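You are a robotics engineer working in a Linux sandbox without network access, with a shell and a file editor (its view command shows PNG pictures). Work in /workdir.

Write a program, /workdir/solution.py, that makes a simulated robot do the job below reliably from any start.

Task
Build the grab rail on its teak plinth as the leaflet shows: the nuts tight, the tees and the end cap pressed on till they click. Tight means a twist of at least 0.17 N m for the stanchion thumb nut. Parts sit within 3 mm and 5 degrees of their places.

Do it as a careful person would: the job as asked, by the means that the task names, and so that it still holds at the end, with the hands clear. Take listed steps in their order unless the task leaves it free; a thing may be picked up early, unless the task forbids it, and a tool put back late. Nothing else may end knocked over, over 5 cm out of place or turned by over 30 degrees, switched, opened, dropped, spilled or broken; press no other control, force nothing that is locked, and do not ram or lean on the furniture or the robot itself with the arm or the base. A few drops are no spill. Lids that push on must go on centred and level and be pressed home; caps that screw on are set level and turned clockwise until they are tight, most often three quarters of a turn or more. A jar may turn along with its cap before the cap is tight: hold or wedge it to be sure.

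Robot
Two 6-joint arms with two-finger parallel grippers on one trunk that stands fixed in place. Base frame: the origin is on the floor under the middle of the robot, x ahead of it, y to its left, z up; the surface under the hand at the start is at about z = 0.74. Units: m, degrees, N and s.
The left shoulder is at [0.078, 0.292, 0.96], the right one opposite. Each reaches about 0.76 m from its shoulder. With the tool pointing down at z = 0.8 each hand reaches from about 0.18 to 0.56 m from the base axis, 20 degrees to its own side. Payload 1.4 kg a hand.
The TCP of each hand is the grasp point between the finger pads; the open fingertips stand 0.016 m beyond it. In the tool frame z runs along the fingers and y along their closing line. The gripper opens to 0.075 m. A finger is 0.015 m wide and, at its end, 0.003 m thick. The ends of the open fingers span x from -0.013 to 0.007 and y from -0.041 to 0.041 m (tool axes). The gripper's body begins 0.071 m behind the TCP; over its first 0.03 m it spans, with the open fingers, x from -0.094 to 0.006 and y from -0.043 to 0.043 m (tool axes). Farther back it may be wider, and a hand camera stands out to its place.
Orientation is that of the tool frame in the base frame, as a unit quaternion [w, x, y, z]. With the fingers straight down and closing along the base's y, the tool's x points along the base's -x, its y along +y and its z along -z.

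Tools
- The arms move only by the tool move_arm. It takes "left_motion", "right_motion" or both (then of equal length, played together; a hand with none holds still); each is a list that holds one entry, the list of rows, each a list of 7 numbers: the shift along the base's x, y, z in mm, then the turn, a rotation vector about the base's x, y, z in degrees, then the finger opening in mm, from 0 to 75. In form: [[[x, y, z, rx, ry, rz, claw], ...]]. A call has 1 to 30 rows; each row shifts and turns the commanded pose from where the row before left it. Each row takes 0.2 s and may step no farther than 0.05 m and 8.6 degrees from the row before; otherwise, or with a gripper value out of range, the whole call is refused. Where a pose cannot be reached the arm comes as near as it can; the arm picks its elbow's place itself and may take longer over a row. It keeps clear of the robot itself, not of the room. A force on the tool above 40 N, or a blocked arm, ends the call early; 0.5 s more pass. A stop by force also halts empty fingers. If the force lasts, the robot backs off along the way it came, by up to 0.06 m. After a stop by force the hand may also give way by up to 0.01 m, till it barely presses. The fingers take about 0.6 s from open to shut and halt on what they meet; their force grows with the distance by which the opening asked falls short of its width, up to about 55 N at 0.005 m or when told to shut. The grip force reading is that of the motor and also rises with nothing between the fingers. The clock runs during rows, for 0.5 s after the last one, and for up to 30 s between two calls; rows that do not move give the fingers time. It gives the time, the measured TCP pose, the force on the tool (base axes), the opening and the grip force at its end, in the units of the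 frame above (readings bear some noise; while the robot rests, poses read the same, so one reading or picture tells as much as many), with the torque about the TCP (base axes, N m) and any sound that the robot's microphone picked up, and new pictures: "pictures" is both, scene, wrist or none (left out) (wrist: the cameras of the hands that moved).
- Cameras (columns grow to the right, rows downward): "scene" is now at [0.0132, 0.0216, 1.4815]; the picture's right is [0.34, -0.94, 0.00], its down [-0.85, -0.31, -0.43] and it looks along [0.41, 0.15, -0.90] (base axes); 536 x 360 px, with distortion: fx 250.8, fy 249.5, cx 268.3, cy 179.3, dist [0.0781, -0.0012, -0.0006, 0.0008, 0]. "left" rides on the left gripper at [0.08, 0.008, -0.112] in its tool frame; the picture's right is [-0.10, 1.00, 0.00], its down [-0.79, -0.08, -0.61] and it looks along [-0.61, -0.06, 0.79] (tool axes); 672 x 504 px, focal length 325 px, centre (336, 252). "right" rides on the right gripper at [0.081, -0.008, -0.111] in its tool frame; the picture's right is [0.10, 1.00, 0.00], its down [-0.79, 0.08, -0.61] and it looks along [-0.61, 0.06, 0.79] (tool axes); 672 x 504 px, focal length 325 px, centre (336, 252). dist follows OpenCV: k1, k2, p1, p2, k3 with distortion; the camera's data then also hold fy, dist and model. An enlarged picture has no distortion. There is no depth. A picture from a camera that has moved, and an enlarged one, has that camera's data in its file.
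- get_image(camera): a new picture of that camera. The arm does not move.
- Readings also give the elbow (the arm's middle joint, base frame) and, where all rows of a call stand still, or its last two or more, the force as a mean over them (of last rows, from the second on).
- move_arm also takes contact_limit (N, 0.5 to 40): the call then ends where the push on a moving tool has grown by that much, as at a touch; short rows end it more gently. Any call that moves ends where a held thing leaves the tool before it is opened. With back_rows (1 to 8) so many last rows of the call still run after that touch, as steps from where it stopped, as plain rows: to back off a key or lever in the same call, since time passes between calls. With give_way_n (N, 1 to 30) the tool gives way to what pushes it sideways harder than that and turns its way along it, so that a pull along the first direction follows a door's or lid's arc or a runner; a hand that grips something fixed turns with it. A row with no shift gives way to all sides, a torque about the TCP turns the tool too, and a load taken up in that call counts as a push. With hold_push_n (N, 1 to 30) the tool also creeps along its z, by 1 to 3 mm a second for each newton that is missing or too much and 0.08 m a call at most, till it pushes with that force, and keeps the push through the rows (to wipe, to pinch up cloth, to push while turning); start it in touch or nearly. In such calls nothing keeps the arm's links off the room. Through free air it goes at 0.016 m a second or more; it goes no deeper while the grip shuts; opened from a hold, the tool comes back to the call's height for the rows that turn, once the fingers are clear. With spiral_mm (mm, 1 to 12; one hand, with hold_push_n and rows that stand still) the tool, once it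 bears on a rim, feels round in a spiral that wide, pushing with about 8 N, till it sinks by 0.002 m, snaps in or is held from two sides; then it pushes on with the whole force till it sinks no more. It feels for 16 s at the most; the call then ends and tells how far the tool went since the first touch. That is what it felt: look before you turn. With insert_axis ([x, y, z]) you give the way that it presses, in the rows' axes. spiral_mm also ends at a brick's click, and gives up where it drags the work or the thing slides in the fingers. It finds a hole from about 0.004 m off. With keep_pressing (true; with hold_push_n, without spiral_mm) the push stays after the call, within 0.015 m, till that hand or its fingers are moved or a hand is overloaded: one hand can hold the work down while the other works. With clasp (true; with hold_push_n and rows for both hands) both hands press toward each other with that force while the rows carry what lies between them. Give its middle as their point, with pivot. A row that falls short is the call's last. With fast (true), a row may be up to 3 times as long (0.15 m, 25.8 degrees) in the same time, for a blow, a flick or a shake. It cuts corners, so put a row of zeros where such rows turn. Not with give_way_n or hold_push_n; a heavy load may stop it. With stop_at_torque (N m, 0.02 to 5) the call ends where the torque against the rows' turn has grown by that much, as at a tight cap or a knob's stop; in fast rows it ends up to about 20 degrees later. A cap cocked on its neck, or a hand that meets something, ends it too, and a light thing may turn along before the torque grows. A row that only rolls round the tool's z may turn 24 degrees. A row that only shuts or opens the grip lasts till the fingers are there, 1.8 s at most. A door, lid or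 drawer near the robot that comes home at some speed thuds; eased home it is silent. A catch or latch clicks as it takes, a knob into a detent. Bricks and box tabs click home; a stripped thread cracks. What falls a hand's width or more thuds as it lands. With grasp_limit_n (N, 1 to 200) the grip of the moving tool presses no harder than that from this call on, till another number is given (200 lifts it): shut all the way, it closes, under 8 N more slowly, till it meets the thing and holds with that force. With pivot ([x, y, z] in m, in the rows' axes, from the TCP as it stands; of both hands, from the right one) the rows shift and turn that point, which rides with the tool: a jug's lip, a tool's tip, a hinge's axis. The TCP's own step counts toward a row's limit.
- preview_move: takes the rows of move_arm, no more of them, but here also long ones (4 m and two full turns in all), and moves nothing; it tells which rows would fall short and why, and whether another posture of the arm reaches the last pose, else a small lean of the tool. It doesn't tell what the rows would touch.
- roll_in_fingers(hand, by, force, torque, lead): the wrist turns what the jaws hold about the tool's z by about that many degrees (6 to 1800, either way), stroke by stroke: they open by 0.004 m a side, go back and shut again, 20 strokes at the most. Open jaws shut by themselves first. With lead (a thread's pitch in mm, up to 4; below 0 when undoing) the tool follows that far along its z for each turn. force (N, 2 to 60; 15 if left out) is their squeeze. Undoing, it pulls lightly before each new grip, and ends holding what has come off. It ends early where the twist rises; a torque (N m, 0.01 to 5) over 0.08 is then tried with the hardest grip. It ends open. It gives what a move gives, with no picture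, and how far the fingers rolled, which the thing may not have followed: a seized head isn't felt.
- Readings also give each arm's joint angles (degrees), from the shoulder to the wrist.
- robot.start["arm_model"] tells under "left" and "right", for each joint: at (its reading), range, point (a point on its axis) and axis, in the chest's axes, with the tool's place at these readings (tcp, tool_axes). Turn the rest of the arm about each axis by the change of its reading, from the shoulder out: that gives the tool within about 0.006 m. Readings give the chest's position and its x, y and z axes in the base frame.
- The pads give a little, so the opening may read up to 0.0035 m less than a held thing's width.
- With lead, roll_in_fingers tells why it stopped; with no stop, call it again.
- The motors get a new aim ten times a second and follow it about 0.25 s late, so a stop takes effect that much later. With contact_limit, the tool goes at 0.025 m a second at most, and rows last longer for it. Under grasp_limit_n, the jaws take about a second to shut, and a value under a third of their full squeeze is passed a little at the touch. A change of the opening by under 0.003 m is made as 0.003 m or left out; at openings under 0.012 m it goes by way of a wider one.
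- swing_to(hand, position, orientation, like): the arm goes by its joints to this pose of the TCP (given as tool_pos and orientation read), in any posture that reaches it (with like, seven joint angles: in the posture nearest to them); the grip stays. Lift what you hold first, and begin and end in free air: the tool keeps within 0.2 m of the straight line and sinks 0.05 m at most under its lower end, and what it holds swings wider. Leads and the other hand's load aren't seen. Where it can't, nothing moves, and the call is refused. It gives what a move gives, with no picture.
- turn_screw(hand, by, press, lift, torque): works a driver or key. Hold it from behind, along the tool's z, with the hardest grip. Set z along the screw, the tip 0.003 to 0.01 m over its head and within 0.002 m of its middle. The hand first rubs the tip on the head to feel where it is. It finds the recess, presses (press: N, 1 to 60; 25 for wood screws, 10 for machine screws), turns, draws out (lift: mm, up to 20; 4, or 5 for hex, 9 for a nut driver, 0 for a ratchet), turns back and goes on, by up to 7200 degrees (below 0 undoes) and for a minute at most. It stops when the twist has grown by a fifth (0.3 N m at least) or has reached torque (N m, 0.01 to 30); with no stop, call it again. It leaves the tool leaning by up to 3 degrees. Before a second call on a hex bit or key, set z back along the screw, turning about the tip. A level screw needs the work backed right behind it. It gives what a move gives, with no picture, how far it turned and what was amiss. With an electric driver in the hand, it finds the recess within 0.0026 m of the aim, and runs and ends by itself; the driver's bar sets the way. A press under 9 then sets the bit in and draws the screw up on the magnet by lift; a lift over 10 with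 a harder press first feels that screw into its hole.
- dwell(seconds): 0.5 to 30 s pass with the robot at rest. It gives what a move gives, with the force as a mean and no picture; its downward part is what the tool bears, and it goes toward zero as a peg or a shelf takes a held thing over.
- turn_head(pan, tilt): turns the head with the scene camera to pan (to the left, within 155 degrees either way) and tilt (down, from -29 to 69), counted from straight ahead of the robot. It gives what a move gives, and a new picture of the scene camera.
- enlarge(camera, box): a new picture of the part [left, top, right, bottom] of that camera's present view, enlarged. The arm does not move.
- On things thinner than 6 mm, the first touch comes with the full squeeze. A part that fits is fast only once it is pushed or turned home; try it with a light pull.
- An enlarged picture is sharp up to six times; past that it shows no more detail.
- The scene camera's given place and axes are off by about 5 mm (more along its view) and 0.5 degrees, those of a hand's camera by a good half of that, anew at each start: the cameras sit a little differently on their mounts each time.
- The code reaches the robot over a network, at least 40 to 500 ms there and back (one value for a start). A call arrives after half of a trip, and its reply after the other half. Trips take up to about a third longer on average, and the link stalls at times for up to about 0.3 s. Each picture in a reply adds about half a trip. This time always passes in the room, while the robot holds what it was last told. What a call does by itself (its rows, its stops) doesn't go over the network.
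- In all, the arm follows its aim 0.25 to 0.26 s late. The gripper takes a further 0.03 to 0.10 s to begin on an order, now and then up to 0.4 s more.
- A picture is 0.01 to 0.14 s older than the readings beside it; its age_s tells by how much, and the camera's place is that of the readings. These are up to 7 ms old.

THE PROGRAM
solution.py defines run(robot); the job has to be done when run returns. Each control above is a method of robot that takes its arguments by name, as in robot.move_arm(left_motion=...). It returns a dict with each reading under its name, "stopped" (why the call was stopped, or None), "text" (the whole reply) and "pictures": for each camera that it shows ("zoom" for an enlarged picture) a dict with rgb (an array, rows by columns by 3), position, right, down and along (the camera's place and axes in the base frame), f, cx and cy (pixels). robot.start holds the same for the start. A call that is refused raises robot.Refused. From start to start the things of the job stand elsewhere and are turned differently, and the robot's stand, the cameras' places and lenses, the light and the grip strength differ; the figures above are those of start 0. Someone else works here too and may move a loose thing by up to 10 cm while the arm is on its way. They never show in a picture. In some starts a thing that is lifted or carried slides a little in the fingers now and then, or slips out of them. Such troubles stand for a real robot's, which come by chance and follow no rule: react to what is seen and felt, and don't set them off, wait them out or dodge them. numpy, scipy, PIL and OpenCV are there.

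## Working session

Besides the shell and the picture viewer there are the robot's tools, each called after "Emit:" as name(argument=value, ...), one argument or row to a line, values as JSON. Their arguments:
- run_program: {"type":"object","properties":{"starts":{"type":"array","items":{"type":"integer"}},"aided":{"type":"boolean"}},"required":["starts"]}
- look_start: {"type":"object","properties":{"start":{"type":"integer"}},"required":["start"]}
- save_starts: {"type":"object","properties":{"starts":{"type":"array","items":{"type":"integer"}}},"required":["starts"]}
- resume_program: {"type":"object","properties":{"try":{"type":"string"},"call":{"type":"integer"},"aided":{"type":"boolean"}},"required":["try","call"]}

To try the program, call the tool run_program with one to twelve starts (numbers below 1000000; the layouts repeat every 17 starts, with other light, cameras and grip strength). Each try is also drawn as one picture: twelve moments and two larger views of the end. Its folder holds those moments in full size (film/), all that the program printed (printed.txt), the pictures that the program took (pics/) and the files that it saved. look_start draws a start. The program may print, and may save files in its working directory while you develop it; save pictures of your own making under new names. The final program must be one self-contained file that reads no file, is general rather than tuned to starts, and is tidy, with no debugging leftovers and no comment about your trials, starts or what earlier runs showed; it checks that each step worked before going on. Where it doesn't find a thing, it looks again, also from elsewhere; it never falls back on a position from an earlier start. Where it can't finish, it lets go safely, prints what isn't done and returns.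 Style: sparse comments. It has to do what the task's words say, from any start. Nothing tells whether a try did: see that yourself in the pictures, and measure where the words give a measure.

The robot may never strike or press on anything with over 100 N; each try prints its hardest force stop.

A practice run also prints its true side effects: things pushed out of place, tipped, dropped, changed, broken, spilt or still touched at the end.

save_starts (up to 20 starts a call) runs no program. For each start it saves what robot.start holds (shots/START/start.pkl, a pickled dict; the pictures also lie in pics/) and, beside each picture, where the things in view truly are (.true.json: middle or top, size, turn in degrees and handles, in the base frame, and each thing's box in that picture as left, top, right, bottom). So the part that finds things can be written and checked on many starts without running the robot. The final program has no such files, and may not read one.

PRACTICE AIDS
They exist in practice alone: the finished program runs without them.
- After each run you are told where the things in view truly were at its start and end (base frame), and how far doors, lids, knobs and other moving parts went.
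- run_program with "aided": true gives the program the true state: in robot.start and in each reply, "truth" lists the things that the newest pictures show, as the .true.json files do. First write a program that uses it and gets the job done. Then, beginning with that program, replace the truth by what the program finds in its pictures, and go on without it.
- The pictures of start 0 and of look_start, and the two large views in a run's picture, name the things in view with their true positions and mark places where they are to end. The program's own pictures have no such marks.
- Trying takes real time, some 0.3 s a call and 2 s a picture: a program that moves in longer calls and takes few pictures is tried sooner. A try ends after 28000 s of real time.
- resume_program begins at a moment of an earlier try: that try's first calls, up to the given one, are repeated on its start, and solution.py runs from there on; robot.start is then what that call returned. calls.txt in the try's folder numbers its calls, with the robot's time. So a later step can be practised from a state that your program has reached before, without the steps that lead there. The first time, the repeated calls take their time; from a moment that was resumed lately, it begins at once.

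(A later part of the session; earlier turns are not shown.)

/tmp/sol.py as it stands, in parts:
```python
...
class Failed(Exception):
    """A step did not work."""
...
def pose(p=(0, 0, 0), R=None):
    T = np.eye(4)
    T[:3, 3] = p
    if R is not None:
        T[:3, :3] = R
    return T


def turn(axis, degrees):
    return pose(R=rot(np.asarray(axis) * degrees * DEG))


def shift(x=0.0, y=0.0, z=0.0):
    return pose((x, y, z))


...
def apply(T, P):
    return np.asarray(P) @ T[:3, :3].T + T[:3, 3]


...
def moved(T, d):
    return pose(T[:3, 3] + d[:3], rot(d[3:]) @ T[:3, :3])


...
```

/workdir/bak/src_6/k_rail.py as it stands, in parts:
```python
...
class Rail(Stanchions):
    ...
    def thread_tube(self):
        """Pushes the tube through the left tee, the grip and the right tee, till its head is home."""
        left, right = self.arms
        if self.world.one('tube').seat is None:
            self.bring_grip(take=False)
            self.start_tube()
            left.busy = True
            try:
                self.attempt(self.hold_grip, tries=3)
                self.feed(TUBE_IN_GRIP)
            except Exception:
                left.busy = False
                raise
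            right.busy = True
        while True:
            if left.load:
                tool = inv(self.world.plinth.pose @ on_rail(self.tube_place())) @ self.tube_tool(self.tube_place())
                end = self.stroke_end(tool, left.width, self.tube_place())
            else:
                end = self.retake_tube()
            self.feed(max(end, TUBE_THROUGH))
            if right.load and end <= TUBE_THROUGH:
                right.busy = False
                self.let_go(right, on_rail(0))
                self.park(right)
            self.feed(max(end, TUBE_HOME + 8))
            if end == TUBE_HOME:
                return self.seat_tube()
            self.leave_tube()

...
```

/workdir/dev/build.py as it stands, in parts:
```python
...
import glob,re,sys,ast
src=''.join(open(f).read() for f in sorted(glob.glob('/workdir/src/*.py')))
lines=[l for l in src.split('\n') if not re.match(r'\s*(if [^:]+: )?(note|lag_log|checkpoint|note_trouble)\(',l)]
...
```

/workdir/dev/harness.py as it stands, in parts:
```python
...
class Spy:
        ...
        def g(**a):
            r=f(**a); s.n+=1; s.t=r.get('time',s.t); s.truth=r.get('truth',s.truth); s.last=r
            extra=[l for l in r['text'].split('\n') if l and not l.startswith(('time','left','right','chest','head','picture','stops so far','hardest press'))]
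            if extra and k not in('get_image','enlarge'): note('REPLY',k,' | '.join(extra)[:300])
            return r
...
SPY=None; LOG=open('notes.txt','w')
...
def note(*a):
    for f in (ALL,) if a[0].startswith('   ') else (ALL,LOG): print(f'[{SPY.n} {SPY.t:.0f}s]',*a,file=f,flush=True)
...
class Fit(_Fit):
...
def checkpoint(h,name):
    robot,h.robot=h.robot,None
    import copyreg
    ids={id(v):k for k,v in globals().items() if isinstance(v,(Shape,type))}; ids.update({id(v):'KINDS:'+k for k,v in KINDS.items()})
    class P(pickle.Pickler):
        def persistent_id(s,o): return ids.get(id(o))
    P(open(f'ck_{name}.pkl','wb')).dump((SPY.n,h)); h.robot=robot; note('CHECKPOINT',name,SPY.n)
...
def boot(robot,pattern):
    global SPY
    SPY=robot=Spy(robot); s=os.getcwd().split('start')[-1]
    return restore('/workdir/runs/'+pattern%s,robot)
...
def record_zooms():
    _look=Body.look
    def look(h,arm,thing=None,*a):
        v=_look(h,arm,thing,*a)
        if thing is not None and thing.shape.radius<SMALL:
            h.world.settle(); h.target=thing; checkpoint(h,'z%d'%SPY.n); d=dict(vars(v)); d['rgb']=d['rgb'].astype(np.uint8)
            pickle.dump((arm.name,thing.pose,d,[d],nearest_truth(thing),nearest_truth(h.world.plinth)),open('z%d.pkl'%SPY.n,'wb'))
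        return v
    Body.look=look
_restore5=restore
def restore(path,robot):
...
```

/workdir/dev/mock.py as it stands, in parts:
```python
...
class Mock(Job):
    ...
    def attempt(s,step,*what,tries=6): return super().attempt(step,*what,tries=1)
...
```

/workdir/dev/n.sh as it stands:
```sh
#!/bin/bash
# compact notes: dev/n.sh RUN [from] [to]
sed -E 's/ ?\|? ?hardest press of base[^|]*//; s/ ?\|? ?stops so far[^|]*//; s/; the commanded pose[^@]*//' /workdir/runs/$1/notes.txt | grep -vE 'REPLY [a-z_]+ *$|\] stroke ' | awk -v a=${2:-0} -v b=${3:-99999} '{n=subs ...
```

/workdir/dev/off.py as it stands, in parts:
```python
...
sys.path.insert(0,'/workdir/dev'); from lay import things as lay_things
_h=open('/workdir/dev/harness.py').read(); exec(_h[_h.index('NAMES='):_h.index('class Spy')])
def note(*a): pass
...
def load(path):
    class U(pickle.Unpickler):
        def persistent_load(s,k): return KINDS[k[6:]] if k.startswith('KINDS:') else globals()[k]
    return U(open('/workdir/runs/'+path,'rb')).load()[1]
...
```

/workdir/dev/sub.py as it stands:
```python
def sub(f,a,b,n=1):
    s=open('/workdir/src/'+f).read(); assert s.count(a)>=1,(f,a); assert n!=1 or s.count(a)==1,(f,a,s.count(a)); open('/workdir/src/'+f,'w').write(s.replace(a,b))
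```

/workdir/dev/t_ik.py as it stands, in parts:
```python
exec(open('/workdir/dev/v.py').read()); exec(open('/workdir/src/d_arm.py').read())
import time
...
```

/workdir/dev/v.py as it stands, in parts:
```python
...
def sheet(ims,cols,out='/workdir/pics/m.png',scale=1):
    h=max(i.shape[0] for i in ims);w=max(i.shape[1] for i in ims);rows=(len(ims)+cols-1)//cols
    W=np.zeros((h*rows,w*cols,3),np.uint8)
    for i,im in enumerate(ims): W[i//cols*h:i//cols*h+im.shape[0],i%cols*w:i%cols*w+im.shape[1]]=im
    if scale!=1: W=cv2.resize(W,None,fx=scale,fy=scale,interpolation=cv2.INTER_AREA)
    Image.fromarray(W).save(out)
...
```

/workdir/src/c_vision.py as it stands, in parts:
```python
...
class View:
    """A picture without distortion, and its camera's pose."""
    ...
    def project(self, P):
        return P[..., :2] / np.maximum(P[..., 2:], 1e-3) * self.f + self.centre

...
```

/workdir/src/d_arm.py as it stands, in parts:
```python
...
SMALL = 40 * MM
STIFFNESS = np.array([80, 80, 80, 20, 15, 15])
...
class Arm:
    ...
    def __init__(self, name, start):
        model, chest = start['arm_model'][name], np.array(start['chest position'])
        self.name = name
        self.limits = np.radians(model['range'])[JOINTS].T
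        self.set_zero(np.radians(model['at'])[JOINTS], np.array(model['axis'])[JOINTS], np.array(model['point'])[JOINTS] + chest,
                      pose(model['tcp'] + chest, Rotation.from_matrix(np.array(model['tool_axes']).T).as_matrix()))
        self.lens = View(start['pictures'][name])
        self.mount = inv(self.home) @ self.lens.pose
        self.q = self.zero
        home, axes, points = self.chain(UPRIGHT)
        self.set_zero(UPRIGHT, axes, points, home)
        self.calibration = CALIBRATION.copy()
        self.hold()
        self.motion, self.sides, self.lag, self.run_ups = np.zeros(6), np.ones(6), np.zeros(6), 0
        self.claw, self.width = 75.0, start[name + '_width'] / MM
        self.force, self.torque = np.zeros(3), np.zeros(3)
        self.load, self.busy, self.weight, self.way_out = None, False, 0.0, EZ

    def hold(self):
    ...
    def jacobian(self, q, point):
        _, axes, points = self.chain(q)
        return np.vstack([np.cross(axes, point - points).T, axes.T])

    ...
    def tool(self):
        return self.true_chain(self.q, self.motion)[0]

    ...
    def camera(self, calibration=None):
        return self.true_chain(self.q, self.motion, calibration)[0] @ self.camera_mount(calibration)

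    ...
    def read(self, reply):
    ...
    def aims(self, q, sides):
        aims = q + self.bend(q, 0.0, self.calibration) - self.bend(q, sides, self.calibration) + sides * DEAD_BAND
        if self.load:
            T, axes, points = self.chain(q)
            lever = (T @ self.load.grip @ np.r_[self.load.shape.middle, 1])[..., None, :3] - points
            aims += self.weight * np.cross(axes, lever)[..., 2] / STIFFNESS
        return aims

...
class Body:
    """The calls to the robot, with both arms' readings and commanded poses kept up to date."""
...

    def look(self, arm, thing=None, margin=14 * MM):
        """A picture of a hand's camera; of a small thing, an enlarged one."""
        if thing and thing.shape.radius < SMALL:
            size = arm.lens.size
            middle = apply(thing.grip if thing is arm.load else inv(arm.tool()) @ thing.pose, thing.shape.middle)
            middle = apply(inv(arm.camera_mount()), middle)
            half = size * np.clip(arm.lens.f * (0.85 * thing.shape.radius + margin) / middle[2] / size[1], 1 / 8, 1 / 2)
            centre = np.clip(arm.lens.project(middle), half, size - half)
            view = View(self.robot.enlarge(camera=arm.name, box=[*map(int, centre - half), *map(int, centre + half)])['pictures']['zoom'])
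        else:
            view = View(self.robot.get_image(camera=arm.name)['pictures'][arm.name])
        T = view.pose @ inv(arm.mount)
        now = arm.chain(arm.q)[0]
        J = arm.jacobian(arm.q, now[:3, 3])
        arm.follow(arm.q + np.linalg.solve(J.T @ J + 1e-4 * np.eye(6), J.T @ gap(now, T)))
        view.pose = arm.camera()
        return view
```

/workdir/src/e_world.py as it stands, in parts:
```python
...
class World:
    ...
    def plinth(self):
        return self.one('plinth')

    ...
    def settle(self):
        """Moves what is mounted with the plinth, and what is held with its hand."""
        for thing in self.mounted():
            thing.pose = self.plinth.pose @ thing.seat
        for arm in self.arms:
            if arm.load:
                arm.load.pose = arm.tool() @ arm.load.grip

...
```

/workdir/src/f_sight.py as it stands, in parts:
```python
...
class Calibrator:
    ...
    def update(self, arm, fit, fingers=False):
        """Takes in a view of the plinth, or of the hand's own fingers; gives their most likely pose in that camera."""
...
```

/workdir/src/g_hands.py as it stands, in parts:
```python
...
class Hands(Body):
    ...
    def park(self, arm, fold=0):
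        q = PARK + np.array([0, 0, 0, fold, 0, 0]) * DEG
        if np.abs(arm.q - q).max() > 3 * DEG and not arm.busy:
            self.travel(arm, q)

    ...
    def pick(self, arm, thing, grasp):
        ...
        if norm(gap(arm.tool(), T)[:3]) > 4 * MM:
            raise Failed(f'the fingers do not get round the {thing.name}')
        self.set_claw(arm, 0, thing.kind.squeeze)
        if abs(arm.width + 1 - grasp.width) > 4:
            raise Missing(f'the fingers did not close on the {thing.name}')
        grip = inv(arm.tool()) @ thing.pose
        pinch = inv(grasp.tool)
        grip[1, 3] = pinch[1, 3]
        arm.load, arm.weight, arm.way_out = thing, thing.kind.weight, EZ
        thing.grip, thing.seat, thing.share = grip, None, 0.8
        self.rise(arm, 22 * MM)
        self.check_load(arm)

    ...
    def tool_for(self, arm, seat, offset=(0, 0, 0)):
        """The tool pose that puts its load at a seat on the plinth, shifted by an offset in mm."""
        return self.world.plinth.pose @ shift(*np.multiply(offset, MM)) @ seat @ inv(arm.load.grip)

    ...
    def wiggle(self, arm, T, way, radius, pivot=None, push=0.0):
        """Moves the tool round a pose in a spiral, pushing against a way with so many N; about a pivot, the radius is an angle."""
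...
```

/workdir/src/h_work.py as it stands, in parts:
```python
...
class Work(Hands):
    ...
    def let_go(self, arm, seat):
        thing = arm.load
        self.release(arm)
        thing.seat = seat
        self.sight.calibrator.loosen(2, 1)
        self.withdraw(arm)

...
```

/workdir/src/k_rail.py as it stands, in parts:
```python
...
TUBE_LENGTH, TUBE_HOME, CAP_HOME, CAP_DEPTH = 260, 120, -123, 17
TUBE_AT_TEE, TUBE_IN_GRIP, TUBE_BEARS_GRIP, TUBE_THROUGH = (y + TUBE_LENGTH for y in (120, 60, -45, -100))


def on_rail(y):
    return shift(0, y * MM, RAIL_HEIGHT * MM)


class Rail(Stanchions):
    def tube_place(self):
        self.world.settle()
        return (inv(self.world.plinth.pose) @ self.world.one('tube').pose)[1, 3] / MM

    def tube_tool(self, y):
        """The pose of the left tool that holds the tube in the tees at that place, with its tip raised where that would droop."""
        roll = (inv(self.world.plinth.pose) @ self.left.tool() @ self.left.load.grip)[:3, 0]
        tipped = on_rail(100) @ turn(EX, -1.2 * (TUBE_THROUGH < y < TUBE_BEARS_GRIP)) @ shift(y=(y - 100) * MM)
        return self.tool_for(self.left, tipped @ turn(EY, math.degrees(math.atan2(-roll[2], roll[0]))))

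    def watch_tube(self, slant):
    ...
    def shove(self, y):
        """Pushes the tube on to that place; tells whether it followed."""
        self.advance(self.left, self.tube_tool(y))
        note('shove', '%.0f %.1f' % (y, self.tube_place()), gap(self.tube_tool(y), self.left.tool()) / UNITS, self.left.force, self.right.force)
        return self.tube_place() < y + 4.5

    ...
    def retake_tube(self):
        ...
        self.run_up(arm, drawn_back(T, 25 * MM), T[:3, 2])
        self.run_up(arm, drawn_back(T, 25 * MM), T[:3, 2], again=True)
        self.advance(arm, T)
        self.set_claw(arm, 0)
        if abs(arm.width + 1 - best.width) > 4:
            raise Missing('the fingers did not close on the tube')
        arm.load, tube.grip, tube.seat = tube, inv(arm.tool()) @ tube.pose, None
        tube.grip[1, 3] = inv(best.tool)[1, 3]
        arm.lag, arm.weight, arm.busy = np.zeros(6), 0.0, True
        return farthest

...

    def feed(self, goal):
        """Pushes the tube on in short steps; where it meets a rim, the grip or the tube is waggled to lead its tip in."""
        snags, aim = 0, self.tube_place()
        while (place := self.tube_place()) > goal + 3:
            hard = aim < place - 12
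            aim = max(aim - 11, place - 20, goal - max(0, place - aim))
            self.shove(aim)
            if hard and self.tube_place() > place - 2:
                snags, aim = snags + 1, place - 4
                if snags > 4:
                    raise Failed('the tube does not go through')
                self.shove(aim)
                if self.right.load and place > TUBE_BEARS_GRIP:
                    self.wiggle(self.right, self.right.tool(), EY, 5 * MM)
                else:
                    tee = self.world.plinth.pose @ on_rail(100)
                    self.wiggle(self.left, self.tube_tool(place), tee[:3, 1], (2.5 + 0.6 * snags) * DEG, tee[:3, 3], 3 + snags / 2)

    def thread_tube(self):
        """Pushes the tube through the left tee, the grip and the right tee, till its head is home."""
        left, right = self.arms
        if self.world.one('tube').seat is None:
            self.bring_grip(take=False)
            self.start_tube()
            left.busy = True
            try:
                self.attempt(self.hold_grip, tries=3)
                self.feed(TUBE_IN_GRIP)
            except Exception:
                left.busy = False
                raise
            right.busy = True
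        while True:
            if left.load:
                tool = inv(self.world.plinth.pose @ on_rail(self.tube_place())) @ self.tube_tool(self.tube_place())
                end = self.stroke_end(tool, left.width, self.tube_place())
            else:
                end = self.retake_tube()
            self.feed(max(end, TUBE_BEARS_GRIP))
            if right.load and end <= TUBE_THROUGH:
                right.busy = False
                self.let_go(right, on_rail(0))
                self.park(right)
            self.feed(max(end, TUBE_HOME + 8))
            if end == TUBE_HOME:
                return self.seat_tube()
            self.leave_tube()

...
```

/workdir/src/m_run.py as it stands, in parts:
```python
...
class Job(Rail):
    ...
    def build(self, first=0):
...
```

```bash
cd /workdir; cat dev/sub.py; cat > /tmp/e1.py <<'EOF'
exec(open('/workdir/dev/sub.py').read())
sub('d_arm.py',"""        self.load, self.busy, self.weight, self.way_out = None, False, 0.0, EZ
""","""        self.load, self.busy, self.way_out = None, False, EZ
        self.weight, self.weight_at = 0.0, np.zeros(3)
""")
sub('d_arm.py',"""            lever = (T @ self.load.grip @ np.r_[self.load.shape.middle, 1])[..., None, :3] - points
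""","""            lever = (T @ np.r_[self.weight_at, 1])[..., None, :3] - points
""")
sub('g_hands.py',"""        arm.load, arm.weight, arm.way_out = thing, thing.kind.weight, EZ
""","""        arm.load, arm.way_out, arm.weight, arm.weight_at = thing, EZ, thing.kind.weight, apply(grip, thing.shape.middle)
""")
sub('k_rail.py',"""TUBE_AT_TEE, TUBE_IN_GRIP, TUBE_BEARS_GRIP, TUBE_THROUGH = (y + TUBE_LENGTH for y in (120, 60, -45, -100))
""","""TUBE_AT_TEE, TUBE_IN_GRIP, TUBE_BEARS_GRIP, TUBE_AT_LAST_TEE, TUBE_THROUGH = (y + TUBE_LENGTH for y in (120, 60, -45, -80, -100))
""")
sub('k_rail.py',"""        \"\"\"The pose of the left tool that holds the tube in the tees at that place, with its tip raised where that would droop.\"\"\"
        roll = (inv(self.world.plinth.pose) @ self.left.tool() @ self.left.load.grip)[:3, 0]
        tipped = on_rail(100) @ turn(EX, -1.2 * (TUBE_THROUGH < y < TUBE_BEARS_GRIP)) @ shift(y=(y - 100) * MM)
        return self.tool_for(self.left, tipped @ turn(EY, math.degrees(math.atan2(-roll[2], roll[0]))))
""","""        \"\"\"The pose of the left tool that holds the tube in the tees at that place.\"\"\"
        roll = (inv(self.world.plinth.pose) @ self.left.tool() @ self.left.load.grip)[:3, 0]
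        return self.tool_for(self.left, on_rail(y) @ turn(EY, math.degrees(math.atan2(-roll[2], roll[0]))))
""")
s=open('/workdir/src/k_rail.py').read()
a=s.index("    def feed(self, goal):"); b=s.index("    def thread_tube(self):")
s=s[:a]+'''    def balance_tube(self):
        """Has the left hand bear so much that the tube does not tip in the left tee."""
        arm, place = self.left, self.tube_place()
        moment = arm.load.kind.weight * (place - 212) - 45 * (self.right.load is None)
        arm.weight = moment / (place + inv(arm.load.grip)[1, 3] / MM - 100) if place > TUBE_AT_LAST_TEE - 10 else 0.0
        arm.weight_at = np.zeros(3)

    def give_way(self, y):
        """Moves the line of the push to where the tees have drawn the hand, for a tube that is held askew jams."""
        arm, aim, way = self.left, self.tube_tool(y), self.world.plinth.pose[:3, 1]
        J = arm.jacobian(arm.q, aim[:3, 3])
        error, bend = gap(aim, arm.tool()), J @ (J[:3].T @ way / STIFFNESS)
        error -= bend * (error[:3] @ way) / (bend[:3] @ way)
        arm.load.grip = inv(moved(aim, 0.7 * error)) @ aim @ arm.load.grip

    def free_grip(self):
        if self.right.load:
            self.right.busy = False
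            self.let_go(self.right, on_rail(0))
            self.park(self.right)

    def feed(self, goal):
        """Pushes the tube on in short steps; where it meets a rim, the grip or the tube is waggled to lead its tip in."""
        snags, aim = [], self.tube_place()
        while (place := self.tube_place()) > goal + 3:
            hard = aim < place - 9
            aim = max(aim - 11, place - 18, goal - max(0, place - aim))
            self.balance_tube()
            self.shove(aim)
            if self.tube_place() < TUBE_IN_GRIP + 6 and abs(self.tube_place() - TUBE_AT_LAST_TEE) > 9:
                self.give_way(aim)
            if hard and self.tube_place() > place - 2:
                snags, aim = [snag for snag in snags if snag < place + 12] + [place], place - 4
                if len(snags) > 6:
                    raise Failed('the tube does not go through')
                self.shove(place + 2)
                if place < TUBE_BEARS_GRIP:
                    self.free_grip()
                    self.balance_tube()
                if self.right.load:
                    self.wiggle(self.right, self.right.tool(), EY, 5 * MM)
                else:
                    tee = self.world.plinth.pose @ on_rail(100)
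                    self.wiggle(self.left, self.tube_tool(place), tee[:3, 1], (2.5 + 0.6 * len(snags)) * DEG, tee[:3, 3], 2.5 + len(snags) / 2)

'''+s[b:]
open('/workdir/src/k_rail.py','w').write(s)
sub('k_rail.py',"""            self.feed(max(end, TUBE_BEARS_GRIP))
            if right.load and end <= TUBE_THROUGH:
                right.busy = False
                self.let_go(right, on_rail(0))
                self.park(right)
            self.feed(max(end, TUBE_HOME + 8))
""","""            self.feed(max(end, TUBE_THROUGH))
            if end <= TUBE_THROUGH:
                self.free_grip()
                self.feed(max(end, TUBE_HOME + 8))
""")
sub('k_rail.py',"""        arm.lag, arm.weight, arm.busy = np.zeros(6), 0.0, True
""","""        arm.lag, arm.busy = np.zeros(6), True
        self.balance_tube()
""")
EOF
python3 /tmp/e1.py; grep -n "wiggle(self.right" -B8 -A5 src/k_rail.py
```

```text
def sub(f,a,b,n=1):
    s=open('/workdir/src/'+f).read(); assert s.count(a)>=1,(f,a); assert n!=1 or s.count(a)==1,(f,a,s.count(a)); open('/workdir/src/'+f,'w').write(s.replace(a,b))
171-                snags, aim = [snag for snag in snags if snag < place + 12] + [place], place - 4
172-                if len(snags) > 6:
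173-                    raise Failed('the tube does not go through')
174-                self.shove(place + 2)
175-                if place < TUBE_BEARS_GRIP:
176-                    self.free_grip()
177-                    self.balance_tube()
178-                if self.right.load:
179:                    self.wiggle(self.right, self.right.tool(), EY, 5 * MM)
180-                else:
181-                    tee = self.world.plinth.pose @ on_rail(100)
182-                    self.wiggle(self.left, self.tube_tool(place), tee[:3, 1], (2.5 + 0.6 * len(snags)) * DEG, tee[:3, 3], 2.5 + len(snags) / 2)
183-
184-    def thread_tube(self):
```

```bash
cd /workdir; cat > /tmp/e2.py <<'EOF'
exec(open('/workdir/dev/sub.py').read())
s=open('/workdir/src/d_arm.py').read()
a=s.index("    def look(self, arm, thing=None, margin=14 * MM):"); b=s.index("        T = view.pose @ inv(arm.mount)")
s=s[:a]+'''    def look_at(self, arm, thing, margin=14 * MM):
        """A picture of a thing by a hand's camera; of a small thing, an enlarged one."""
        middle = apply(arm.tool() @ thing.grip if thing is arm.load else thing.pose, thing.shape.middle)
        return self.look(arm, middle, 0.85 * thing.shape.radius + margin) if thing.shape.radius < SMALL else self.look(arm)

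    def look(self, arm, point=None, radius=0.0):
        """A picture of a hand's camera, or an enlarged one of all within a radius of a point."""
        if point is None:
            view = View(self.robot.get_image(camera=arm.name)['pictures'][arm.name])
        else:
            size, point = arm.lens.size, apply(inv(arm.camera()), point)
            half = size * np.clip(arm.lens.f * radius / point[2] / size[1], 1 / 8, 1 / 2)
            centre = np.clip(arm.lens.project(point), half, size - half)
            view = View(self.robot.enlarge(camera=arm.name, box=[*map(int, centre - half), *map(int, centre + half)])['pictures']['zoom'])
'''+s[b:]
open('/workdir/src/d_arm.py','w').write(s)
import re,glob
for f in glob.glob('/workdir/src/*.py'):
    t=open(f).read(); u=re.sub(r'self\.look\(arm, (thing|arm\.load)',r'self.look_at(arm, \1',t)
    if u!=t: open(f,'w').write(u); print(f)
EOF
python3 /tmp/e2.py; grep -n "look(\|look_at(" src/*.py dev/mock.py
cat >> dev/harness.py <<'EOF'
_restore6=restore
def restore(path,robot):
    h=_restore6(path,robot); [a.__dict__.setdefault('weight_at',np.zeros(3)) for a in h.arms]; return h
EOF
python3 - <<'EOF'
s=open('/workdir/dev/harness.py').read()
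s=s.replace("_look=Body.look\n","_look=Body.look_at\n").replace("    Body.look=look\n","    Body.look_at=look\n")
open('/workdir/dev/harness.py','w').write(s)
EOF
cat > solution.py <<'EOF'
import glob,traceback
for _f in sorted(glob.glob('/workdir/src/*.py'))+['/workdir/dev/harness.py']: exec(compile(open(_f).read(),_f,'exec'))
def tube_truth(h):
    T={t['name']:t for t in h.robot.truth}; t=T.get('grab rail tube'); P=T.get('teak plinth'); g=T.get('leather grip')
    return t and P and ((np.array(t['centre'])-P['centre'])/MM,t['yaw'],t.get('tilt'),'plinth',np.array(P['centre'])/MM,P['yaw'],'grip',g and (np.array(g['centre'])-P['centre'])/MM)
def run(robot):
    h=boot(robot,'052_start%s/ck_12.pkl')
    _m=Hands.measure
    def measure(h,arm,load=True,eye=None):
        v=_m(h,arm,load,eye)
        if eye:
            z=h.look(eye,(h.world.plinth.pose@on_rail(135))[:3,3],55*MM); h.world.settle(); checkpoint(h,'w%d'%SPY.n)
            D=lambda v:{**vars(v),'rgb':v.rgb.astype(np.uint8)}
            pickle.dump((D(v),D(z),h.robot.truth),open('w%d.pkl'%SPY.n,'wb'))
        return v
    Hands.measure=measure
    _s=Rail.shove
    def shove(h,y):
        r=_s(h,y); h.robot.get_image(camera='scene'); note('  truth',tube_truth(h)); return r
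    Rail.shove=shove
    h.attempt(h.thread_tube,tries=2); checkpoint(h,13)
    record_zooms()
    h.build(13)
EOF
```

```text
/workdir/src/h_work.py
/workdir/src/g_hands.py
src/d_arm.py:235:    def look_at(self, arm, thing, margin=14 * MM):
src/d_arm.py:238:        return self.look(arm, middle, 0.85 * thing.shape.radius + margin) if thing.shape.radius < SMALL else self.look(arm)
src/d_arm.py:240:    def look(self, arm, point=None, radius=0.0):
src/g_hands.py:134:                view = self.look(arm)
src/g_hands.py:200:        if not self.sight.loose(self.look_at(arm, thing, 28 * MM), thing, 22 * MM, 180 if thing.name == 'tee' else 20):
src/g_hands.py:211:            if not self.sight.loose(self.look_at(arm, thing), thing, 6 * MM, 5):
src/g_hands.py:252:        view = self.look(eye)
src/g_hands.py:258:                view = self.look_at(arm, arm.load)
src/g_hands.py:266:        return self.sight.seated(self.look_at(arm, thing) if thing.shape.radius < SMALL else view, thing, [(0, 0, z) for z in heights])
src/h_work.py:133:        self.sight.held(arm, self.look_at(arm, thing))
src/j_job.py:170:                self.sight.plinth(arm, self.look(arm))
src/k_rail.py:113:        view = self.look(arm)
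dev/mock.py:33:    def look(s,arm): return None
```

Emit:
resume_program(
  try="052_start5",
  call=630,
  aided=true,
)

```text
start 5: the program crashed; ended at 1520 s after 198 calls; force stops 0; side effects: wj grip is still touched; picture: runs/057_start5/film.png
truly, at the start (base frame, m): teak plinth middle [0.416, 0.147, 0.763], turned -92.0 degrees; stanchion pad middle [0.372, 0.343, 0.744], turned -85.0 degrees; rail stanchion middle [0.418, 0.409, 0.773], turned -92.0 degrees; stanchion pad middle [0.394, -0.058, 0.744], turned -96.0 degrees; rail stanchion middle [0.362, -0.162, 0.773], turned -108.0 degrees; leather grip middle [0.595, 0.199, 0.769], turned -177.0 degrees; grab rail tube middle [0.536, 0.205, 0.764], turned -177.0 degrees; tee fitting middle [0.535, 0.419, 0.755], turned 106.0 degrees; tee fitting middle [0.504, -0.145, 0.755], turned 104.0 degrees; stanchion thumb nut middle [0.6, 0.457, 0.747], turned -71.0 degrees; stanchion thumb nut middle [0.584, -0.238, 0.747], turned 161.0 degrees; stanchion thumb nut middle [0.609, -0.067, 0.747], turned 150.0 degrees; rail end cap middle [0.621, -0.001, 0.753], turned -137.0 degrees; teal vinyl pleat middle [0.34, -0.318, 0.756], turned 0.0 degrees; blue vinyl bolster middle [0.425, -0.318, 0.759], turned 0.0 degrees; white vinyl pleat middle [0.51, -0.318, 0.756], turned 0.0 degrees
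truly, at the end (base frame, m): teak plinth middle [0.416, 0.147, 0.763], turned -93.0 degrees; stanchion pad middle [0.421, 0.246, 0.767], turned -93.0 degrees; rail stanchion middle [0.421, 0.246, 0.804], turned -93.0 degrees; stanchion pad middle [0.411, 0.046, 0.767], turned -92.0 degrees; rail stanchion middle [0.411, 0.047, 0.804], turned -93.0 degrees; leather grip middle [0.416, 0.143, 0.851], turned -3.0 degrees; grab rail tube middle [0.418, 0.18, 0.851], turned -3.0 degrees; tee fitting middle [0.421, 0.246, 0.842], turned 87.0 degrees; tee fitting middle [0.411, 0.047, 0.842], turned 87.0 degrees; stanchion thumb nut middle [0.37, 0.249, 0.782], turned 84.0 degrees; stanchion thumb nut middle [0.47, 0.244, 0.782], turned -104.0 degrees; stanchion thumb nut middle [0.361, 0.049, 0.782], turned 178.0 degrees; rail end cap middle [0.621, -0.001, 0.753], turned -137.0 degrees; tube rest middle [0.567, 0.199, 0.755], turned -87.0 degrees; grab rail leaflet middle [0.761, 0.12, 0.873], turned -89.0 degrees; blue vinyl bolster middle [0.425, -0.318, 0.759], turned 0.0 degrees
Traceback (most recent call last):
  File "solution.py", line 21, in run
    h.attempt(h.thread_tube,tries=2); checkpoint(h,13)
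    ~~~~~~~~~^^^^^^^^^^^^^^^^^^^^^^^
  File "/workdir/src/h_work.py", line 33, in attempt
    return step(*what)
  File "/workdir/src/k_rail.py", line 203, in thread_tube
    end = self.retake_tube()
  File "/workdir/src/k_rail.py", line 123, in retake_tube
    raise Missing('the fingers did not close on the tube')
<run_path>.Missing: the fingers did not close on the tube
```

```bash
cd /workdir; W=200 dev/n.sh 057_start5 630 900 | cut -c1-220
```

```text
[638 1229s] pick grip [ 0.2 -0.3  1.6] [-7.1  1.4  0.1] [  8.1  69.   46.4  57.4  87.8 101.9]
[653 1260s] pick tube [ 1.5 -1.3  2. ] [0.1 0.  1.9] [  9.7  66.1  49.9  70.1 100.5 104.8]
[654 1262s] pick again [-0.2 -0.6  0.6] [-2.1 -0.5  1.9]
[660 1273s] CHECKPOINT w660 660
[664 1278s] CHECKPOINT w664 664
[667 1281s] CHECKPOINT w667 667
[670 1284s] CHECKPOINT w670 670
[670 1284s] line_up 0 [0.2 6.6 1.1 0.4 6.6 0.4] [ 1.  -0.3  0.3]
[673 1288s] CHECKPOINT w673 673
[673 1288s] line_up 1 [1.  7.  0.8 1.4 7.  0.3] [0.7 0.3 0.6]
[676 1292s] CHECKPOINT w676 676
[676 1292s] line_up 2 [-4.   5.9  3.5 -4.2  5.9  3.6] [-0.1  0.  -0.2]
[679 1295s] CHECKPOINT w679 679
[679 1295s] line_up 3 [-1.9  6.1  0.4 -1.8  6.1  0.1] [ 0.4 -0.1  0.1]
[680 1298s] shove 372 379.2 [-0.6  7.3  0.5  1.  -0.   0.7] [ 1.7  2.1 -3. ] [-2.6 -2.7  0.3]
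[681 1298s]   truth (array([ 15., 261.,  86.]), 4.0, 91, 'plinth', array([416., 147., 763.]), -93.0, 'grip', array([ -34., -257.,   -7.]))
[683 1306s] shove 368 378.4 [ 0.7 10.5  2.3  1.5 -0.1  1.2] [ 3.1  5.8 -1.7] [-2.6 -2.9  0.5]
[684 1306s]   truth (array([ 15., 260.,  88.]), 7.0, 92, 'plinth', array([416., 147., 763.]), -93.0, 'grip', array([ -34., -257.,   -7.]))
[689 1312s] CHECKPOINT w689 689
[692 1315s] CHECKPOINT w692 692
[695 1318s] CHECKPOINT w695 695
[695 1318s] line_up 0 [ 8.1  6.8 -3.2  7.8  6.8 -3.4] [ 0.3  0.  -0.4]
[698 1322s] CHECKPOINT w698 698
[698 1322s] line_up 1 [-4.2  4.9  3.7 -4.   4.9  3.4] [ 0.5 -0.1  0.2]
[701 1325s] CHECKPOINT w701 701
[701 1325s] line_up 2 [-3.5  6.9  3.5 -2.6  6.9  2.9] [0.9 0.2 1.2]
[704 1329s] CHECKPOINT w704 704
[704 1329s] line_up 3 [ 3.8  6.5 -5.4  3.4  6.5 -5.3] [-0.2 -0.1 -0.5]
[705 1332s] shove 372 374.1 [ 0.7  2.   0.1  0.5 -0.   0.3] [ 3.6  3.3 -3.8] [-4.4 -5.2 -1.5]
[706 1332s]   truth (array([ 11., 259.,  89.]), 3.0, 91, 'plinth', array([416., 147., 763.]), -93.0, 'grip', array([ -34., -257.,   -7.]))
[707 1333s] shove 368 372.8 [ 0.   4.8  1.1  0.5 -0.   0.3] [ 2.7  2.4 -2.1] [-4.1 -4.6 -0.8]
[708 1333s]   truth (array([ 10., 257.,  91.]), 3.0, 91, 'plinth', array([416., 147., 763.]), -93.0, 'grip', array([ -34., -257.,   -7.]))
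[713 1339s] CHECKPOINT w713 713
[716 1342s] CHECKPOINT w716 716
[719 1347s] CHECKPOINT w719 719
[719 1347s] line_up 0 [ 7.4 12.5 -4.9  5.9 12.4 -3.7] [-1.6  0.  -2.2]
[722 1350s] CHECKPOINT w722 722
[722 1350s] line_up 1 [-1.5  8.1  1.8 -0.4  8.1  1.2] [ 1.  -0.   1.6]
[725 1354s] CHECKPOINT w725 725
[725 1354s] line_up 2 [ 1.5  7.9 -1.8  1.7  7.9 -1.9] [ 0.1 -0.1  0.2]
[728 1359s] CHECKPOINT w728 728
[728 1359s] line_up 3 [-3.7  3.4  2.7 -3.8  3.4  2.5] [ 0.3 -0.  -0.1]
[729 1362s] shove 372 368.1 [-1.3 -3.8  0.3 -0.2  0.  -0.5] [ 3.   2.2 -2.6] [-2.8 -3.1  0.4]
[730 1362s]   truth (array([ 12., 236.,  87.]), -8.0, 89, 'plinth', array([416., 147., 763.]), -93.0, 'grip', array([ -34., -257.,   -7.]))
[731 1363s] shove 368 368.0 [-1.2  0.1  0.1 -0.3  0.  -0.4] [ 1.1  2.3 -1.8] [-3.6 -3.9 -1.1]
[732 1363s]   truth (array([ 12., 236.,  86.]), -8.0, 89, 'plinth', array([416., 147., 763.]), -93.0, 'grip', array([ -34., -257.,   -7.]))
[733 1364s] shove 360 356.7 [-1.4 -3.2 -1.1 -0.7  0.  -0.4] [ 3.6  2.4 -1.8] [-3.4 -3.2 -1. ]
[734 1364s]   truth (array([ 12., 224.,  85.]), -12.0, 88, 'plinth', array([416., 147., 763.]), -93.0, 'grip', array([ -34., -257.,   -7.]))
[735 1366s] shove 352 350.6 [-0.3 -1.4 -0.4 -0.1  0.  -0.8] [-0.4  2.3 -2.2] [-2.2 -3.3  0.2]
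[736 1366s]   truth (array([ 12., 218.,  86.]), -12.0, 88, 'plinth', array([416., 147., 763.]), -93.0, 'grip', array([ -34., -257.,   -7.]))
[743 1377s] pick grip [-0.7  1.9 -0.1] [-2.3 -0.2  0.9] [ 31.3  35.6 111.1  25.4  92.3   3.6]
[749 1388s] line_up 0 [ 0.8  0.3 35.5  0.6  0.3 35.8] [-0.1 -0.7 -0.1]
[753 1394s] grip [-0.3 -0.1 -0.2 -1.3 -0.1 -0.2] [ 0.5 -1.6  0.4]
[755 1397s] grip [-0.4 -0.4 -0.3 -1.  -0.4 -0.7] [-0.6 -4.6  0.1]
[756 1399s] shove 337 343.8 [-1.6  6.4  0.2  1.5 -0.1  0.3] [ 0.8  4.7 -2.3] [-0.7 -1.8  1.1]
[757 1399s]   truth (array([ 10., 214.,  88.]), -5.0, 90, 'plinth', array([416., 147., 763.]), -93.0, 'grip', array([-3., -4., 91.]))
[758 1401s] shove 326 342.3 [-3.5 16.2  1.2  2.9 -0.1  1.6] [ 0.2  7.4 -1.6] [-0.5 -1.8  0.8]
[759 1401s]   truth (array([  8., 214.,  89.]), -1.0, 90, 'plinth', array([416., 147., 763.]), -93.0, 'grip', array([-3., -4., 91.]))
[760 1403s] shove 324 342.2 [-4.  18.2  1.4  3.4 -0.1  1.9] [-2.1  6.3 -0.7] [-0.9 -2.   1.5]
[761 1403s]   truth (array([  7., 214.,  90.]), 0.0, 90, 'plinth', array([416., 147., 763.]), -93.0, 'grip', array([-3., -4., 91.]))
[762 1404s] shove 344 343.8 [-2.8 -0.4 -2.9  1.1 -0.1  0.5] [-3.1 -1.4 -3. ] [-0.4 -0.9  0.7]
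[763 1404s]   truth (array([ 10., 212.,  85.]), -16.0, 88, 'plinth', array([416., 147., 763.]), -93.0, 'grip', array([-3., -4., 91.]))
[765 1412s] shove 327 324.3 [-1.9 -3.  -2.1 -0.1  0.  -0.4] [ 1.5  1.2 -6.3] [-2.6 -4.4  0.6]
[766 1412s]   truth (array([ 10., 194.,  85.]), -20.0, 88, 'plinth', array([416., 147., 763.]), -93.0, 'grip', array([-1., -4., 90.]))
[767 1414s] shove 320 319.2 [-0.6 -0.8  0.7  0.2 -0.  -0.5] [ 2.1  1.  -4.6] [-2.4 -4.  -0.5]
[768 1414s]   truth (array([ 10., 188.,  87.]), -16.0, 88, 'plinth', array([416., 147., 763.]), -93.0, 'grip', array([-1., -4., 90.]))
[771 1417s] retake [-0. 10.  3.] [ 0. -0. -1.] [-0.  1. -0.] 166.4960040191416
[779 1450s] shove 311 313.9 [ 1.1  2.4 -4.1  1.  -0.  -0.1] [ 3.6  2.4 -1.4] [-0.6 -1.5 -0.2]
[780 1450s]   truth (array([  8., 181.,  85.]), -36.0, 88, 'plinth', array([416., 147., 763.]), -93.0, 'grip', array([-1., -4., 91.]))
[781 1452s] shove 300 302.0 [-0.1  1.6 -1.6  0.5 -0.   0.2] [ 3.4  1.4 -1.5] [-1.5 -2.9  0.8]
[782 1452s]   truth (array([  8., 169.,  86.]), -40.0, 88, 'plinth', array([416., 147., 763.]), -93.0, 'grip', array([-1., -4., 91.]))
[783 1454s] shove 289 292.8 [ 0.6  3.4  0.8  0.7 -0.   0.1] [ 3.2  3.  -0.7] [-1.4 -1.5  0.8]
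[784 1454s]   truth (array([  8., 160.,  86.]), -39.0, 88, 'plinth', array([416., 147., 763.]), -93.0, 'grip', array([-1., -4., 91.]))
[785 1456s] shove 278 284.4 [-0.1  6.1  1.2  1.5 -0.1  0.3] [4.8 3.4 1.3] [-1.5 -2.6 -0.5]
[786 1456s]   truth (array([  7., 152.,  86.]), -37.0, 88, 'plinth', array([416., 147., 763.]), -93.0, 'grip', array([ 0., -4., 91.]))
[787 1458s] shove 267 275.5 [-0.1  8.2  2.4  1.7 -0.1  0.5] [ 3.6  2.9 -0.1] [1.4 3.6 0.3]
[788 1458s]   truth (array([  7., 144.,  87.]), -35.0, 88, 'plinth', array([416., 147., 763.]), -93.0, 'grip', array([ 0., -4., 91.]))
[789 1460s] shove 258 264.2 [-0.3  6.8  3.   1.9 -0.1  0.6] [5.2 2.7 1.1] [-0.9 -2.5  0.6]
[790 1460s]   truth (array([  6., 132.,  87.]), -33.0, 88, 'plinth', array([416., 147., 763.]), -93.0, 'grip', array([ 0., -4., 91.]))
[791 1463s] shove 247 253.2 [-0.6  6.8  2.7  1.7 -0.1  0.7] [ 3.   2.  -0.6] [0.3 0.5 0.4]
[792 1463s]   truth (array([  6., 121.,  88.]), -31.0, 88, 'plinth', array([416., 147., 763.]), -93.0, 'grip', array([ 0., -4., 91.]))
[793 1465s] shove 236 243.1 [-0.2  7.6  2.4  1.9 -0.1  0.6] [3.6 3.  0.3] [1.2 4.8 0.3]
[794 1465s]   truth (array([  5., 111.,  88.]), -31.0, 88, 'plinth', array([416., 147., 763.]), -93.0, 'grip', array([ 0., -4., 91.]))
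[795 1468s] shove 225 231.2 [ 0.1  6.   2.6  1.9 -0.1  0.4] [4.5 2.3 0. ] [-0.5 -0.3  0.8]
[796 1468s]   truth (array([ 5., 99., 88.]), -30.0, 88, 'plinth', array([416., 147., 763.]), -93.0, 'grip', array([ 0., -4., 91.]))
[797 1470s] shove 214 221.3 [-0.7  7.2  2.6  2.  -0.1  0.7] [4.1 1.4 0.4] [-0.6  0.3 -0.1]
[798 1470s]   truth (array([ 4., 90., 89.]), -28.0, 89, 'plinth', array([416., 147., 763.]), -93.0, 'grip', array([ 0., -4., 91.]))
[799 1472s] shove 203 212.4 [-0.7  9.   2.1  2.  -0.1  0.7] [ 2.4  1.9 -0.3] [-0.9 -0.7 -0.1]
[800 1472s]   truth (array([ 4., 81., 89.]), -25.0, 89, 'plinth', array([416., 147., 763.]), -93.0, 'grip', array([ 0., -4., 91.]))
[801 1473s] shove 194 201.6 [ 0.1  7.2  2.4  2.1 -0.1  0.6] [1.4 1.1 0.7] [-0.1 -0.1 -0.8]
[802 1473s]   truth (array([ 3., 70., 89.]), -24.0, 89, 'plinth', array([416., 147., 763.]), -93.0, 'grip', array([ 0., -4., 90.]))
[803 1475s] shove 184 191.7 [ 0.4  7.9  2.4  2.  -0.1  0.6] [4.1 2.2 0.5] [-1.1 -0.2  1.1]
[804 1475s]   truth (array([ 3., 60., 89.]), -20.0, 89, 'plinth', array([416., 147., 763.]), -93.0, 'grip', array([ 0., -4., 90.]))
[805 1478s] shove 174 180.6 [ 0.2  6.8  2.8  2.5 -0.1  0.3] [2.5 1.4 1.8] [ 1.2  1.5 -0.1]
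[806 1478s]   truth (array([ 2., 49., 89.]), -11.0, 89, 'plinth', array([416., 147., 763.]), -93.0, 'grip', array([ 0., -4., 89.]))
[807 1480s] shove 163 171.0 [-0.5  8.2  3.2  2.8 -0.1  0.4] [1.4 3.1 1.2] [-0.9 -0.3  0.6]
[808 1480s]   truth (array([ 2., 40., 88.]), -7.0, 90, 'plinth', array([416., 147., 763.]), -93.0, 'grip', array([-1., -4., 88.]))
[809 1482s] shove 158 165.2 [-0.8  6.8  2.2  2.  -0.1  0.7] [ 0.6  2.2 -0.5] [-0.2 -2.2 -0.6]
[810 1482s]   truth (array([ 1., 33., 88.]), -6.0, 90, 'plinth', array([416., 147., 763.]), -93.0, 'grip', array([-1., -4., 88.]))
[813 1485s] retake [-0. 11.  8.] [ 0.  0. -1.] [-0. -1. -0.] 120.0
[820 1506s] TROUBLE thread_tube Missing the fingers did not close on the tube @ thread_tube>retake_tube 
[822 1508s] retake [-0. 11.  8.] [ 0.  0. -1.] [-0. -1. -0.] 120.0
[828 1520s] TROUBLE thread_tube Missing the fingers did not close on the tube @ thread_tube>retake_tube 
```

```bash
cd /workdir; cat dev/z1.py; cat > dev/w1.py <<'EOF'
exec(open('/workdir/dev/off.py').read())
def wload(run,n):
    h=load(f'{run}/ck_w{n}.pkl'); a,b,truth=pickle.load(open(f'/workdir/runs/{run}/w{n}.pkl','rb'))
    def V(d):
        v=View.__new__(View); v.__dict__.update(d); v.rgb=v.rgb.astype(np.float32); return v
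    v,z=V(a),V(b); z.pose=v.pose
    return h,v,z,{t['name']:t for t in truth}
def calls(run): return sorted(int(f.split('/w')[-1][:-4]) for f in glob.glob(f'/workdir/runs/{run}/w*.pkl'))
if __name__=='__main__':
    run=sys.argv[1]; ims=[]
    for n in map(int,sys.argv[2:]):
        h,v,z,T=wload(run,n); ims.append(z.rgb.astype(np.uint8)); print(n,z.f,z.size)
    sheet(ims,2)
EOF
python3 dev/w1.py 057_start5 660 664 667 679 713 728
```

```text
exec(open('/workdir/dev/off.py').read())
np.set_printoptions(precision=2,suppress=True,linewidth=200)
def zload(run,n):
    name,T,v,zs,t,P=pickle.load(open(f'/workdir/runs/{run}/z{n}.pkl','rb'))
    def mk(d):
        v=View.__new__(View); v.__dict__.update(d); v.rgb=v.rgb.astype(np.float32); return v
    h=load(f'{run}/ck_z{n}.pkl')
    return h,getattr(h,name),T,mk(v),mk(zs[0]),t,P
if __name__=='__main__':
  ims=[]
  for n in (266,269,272,279,282,285,288,291):
    h,arm,T,v,z,t,P=zload('053_start7',n)
    if n==266: print(t,P,z.f,z.size,z.centre)
    thing=arm.load or h.target
    bl=h.sight.blockers([thing])
    if n==266: h.sight.loose(v,thing,22*MM,20); T=thing.pose
    fr=level_frame(T,NUT)
    f=Fit(z,fr,[(NUT,inv(fr)@T)],spread(4,4,1,1e-3),(3,1.5,.8,.4,.25),bl)
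    T2=f.pose@inv(fr)@T
    print(n,'share %.2f'%f.share,(T2-T)[:3,3]/MM,(inv(h.world.plinth.pose)@T2)[:3,3]/MM,np.sqrt(np.diag(f.covariance))/UNITS, (inv(arm.tool())@T2)[:3,3]/MM)
    c=z.project(apply(inv(z.pose),T2[:3,3]+7*MM*EZ)).astype(int)
    ims.append(crop(z,np.array([c[0]-130,c[1]-130,c[0]+130,c[1]+130]),2,[f]))
  sheet(ims,4)
660 1130.3 [672 504]
664 1293.0 [672 504]
667 1194.1 [672 504]
679 1194.1 [672 504]
713 1290.5 [672 504]
728 1187.6 [672 504]
```

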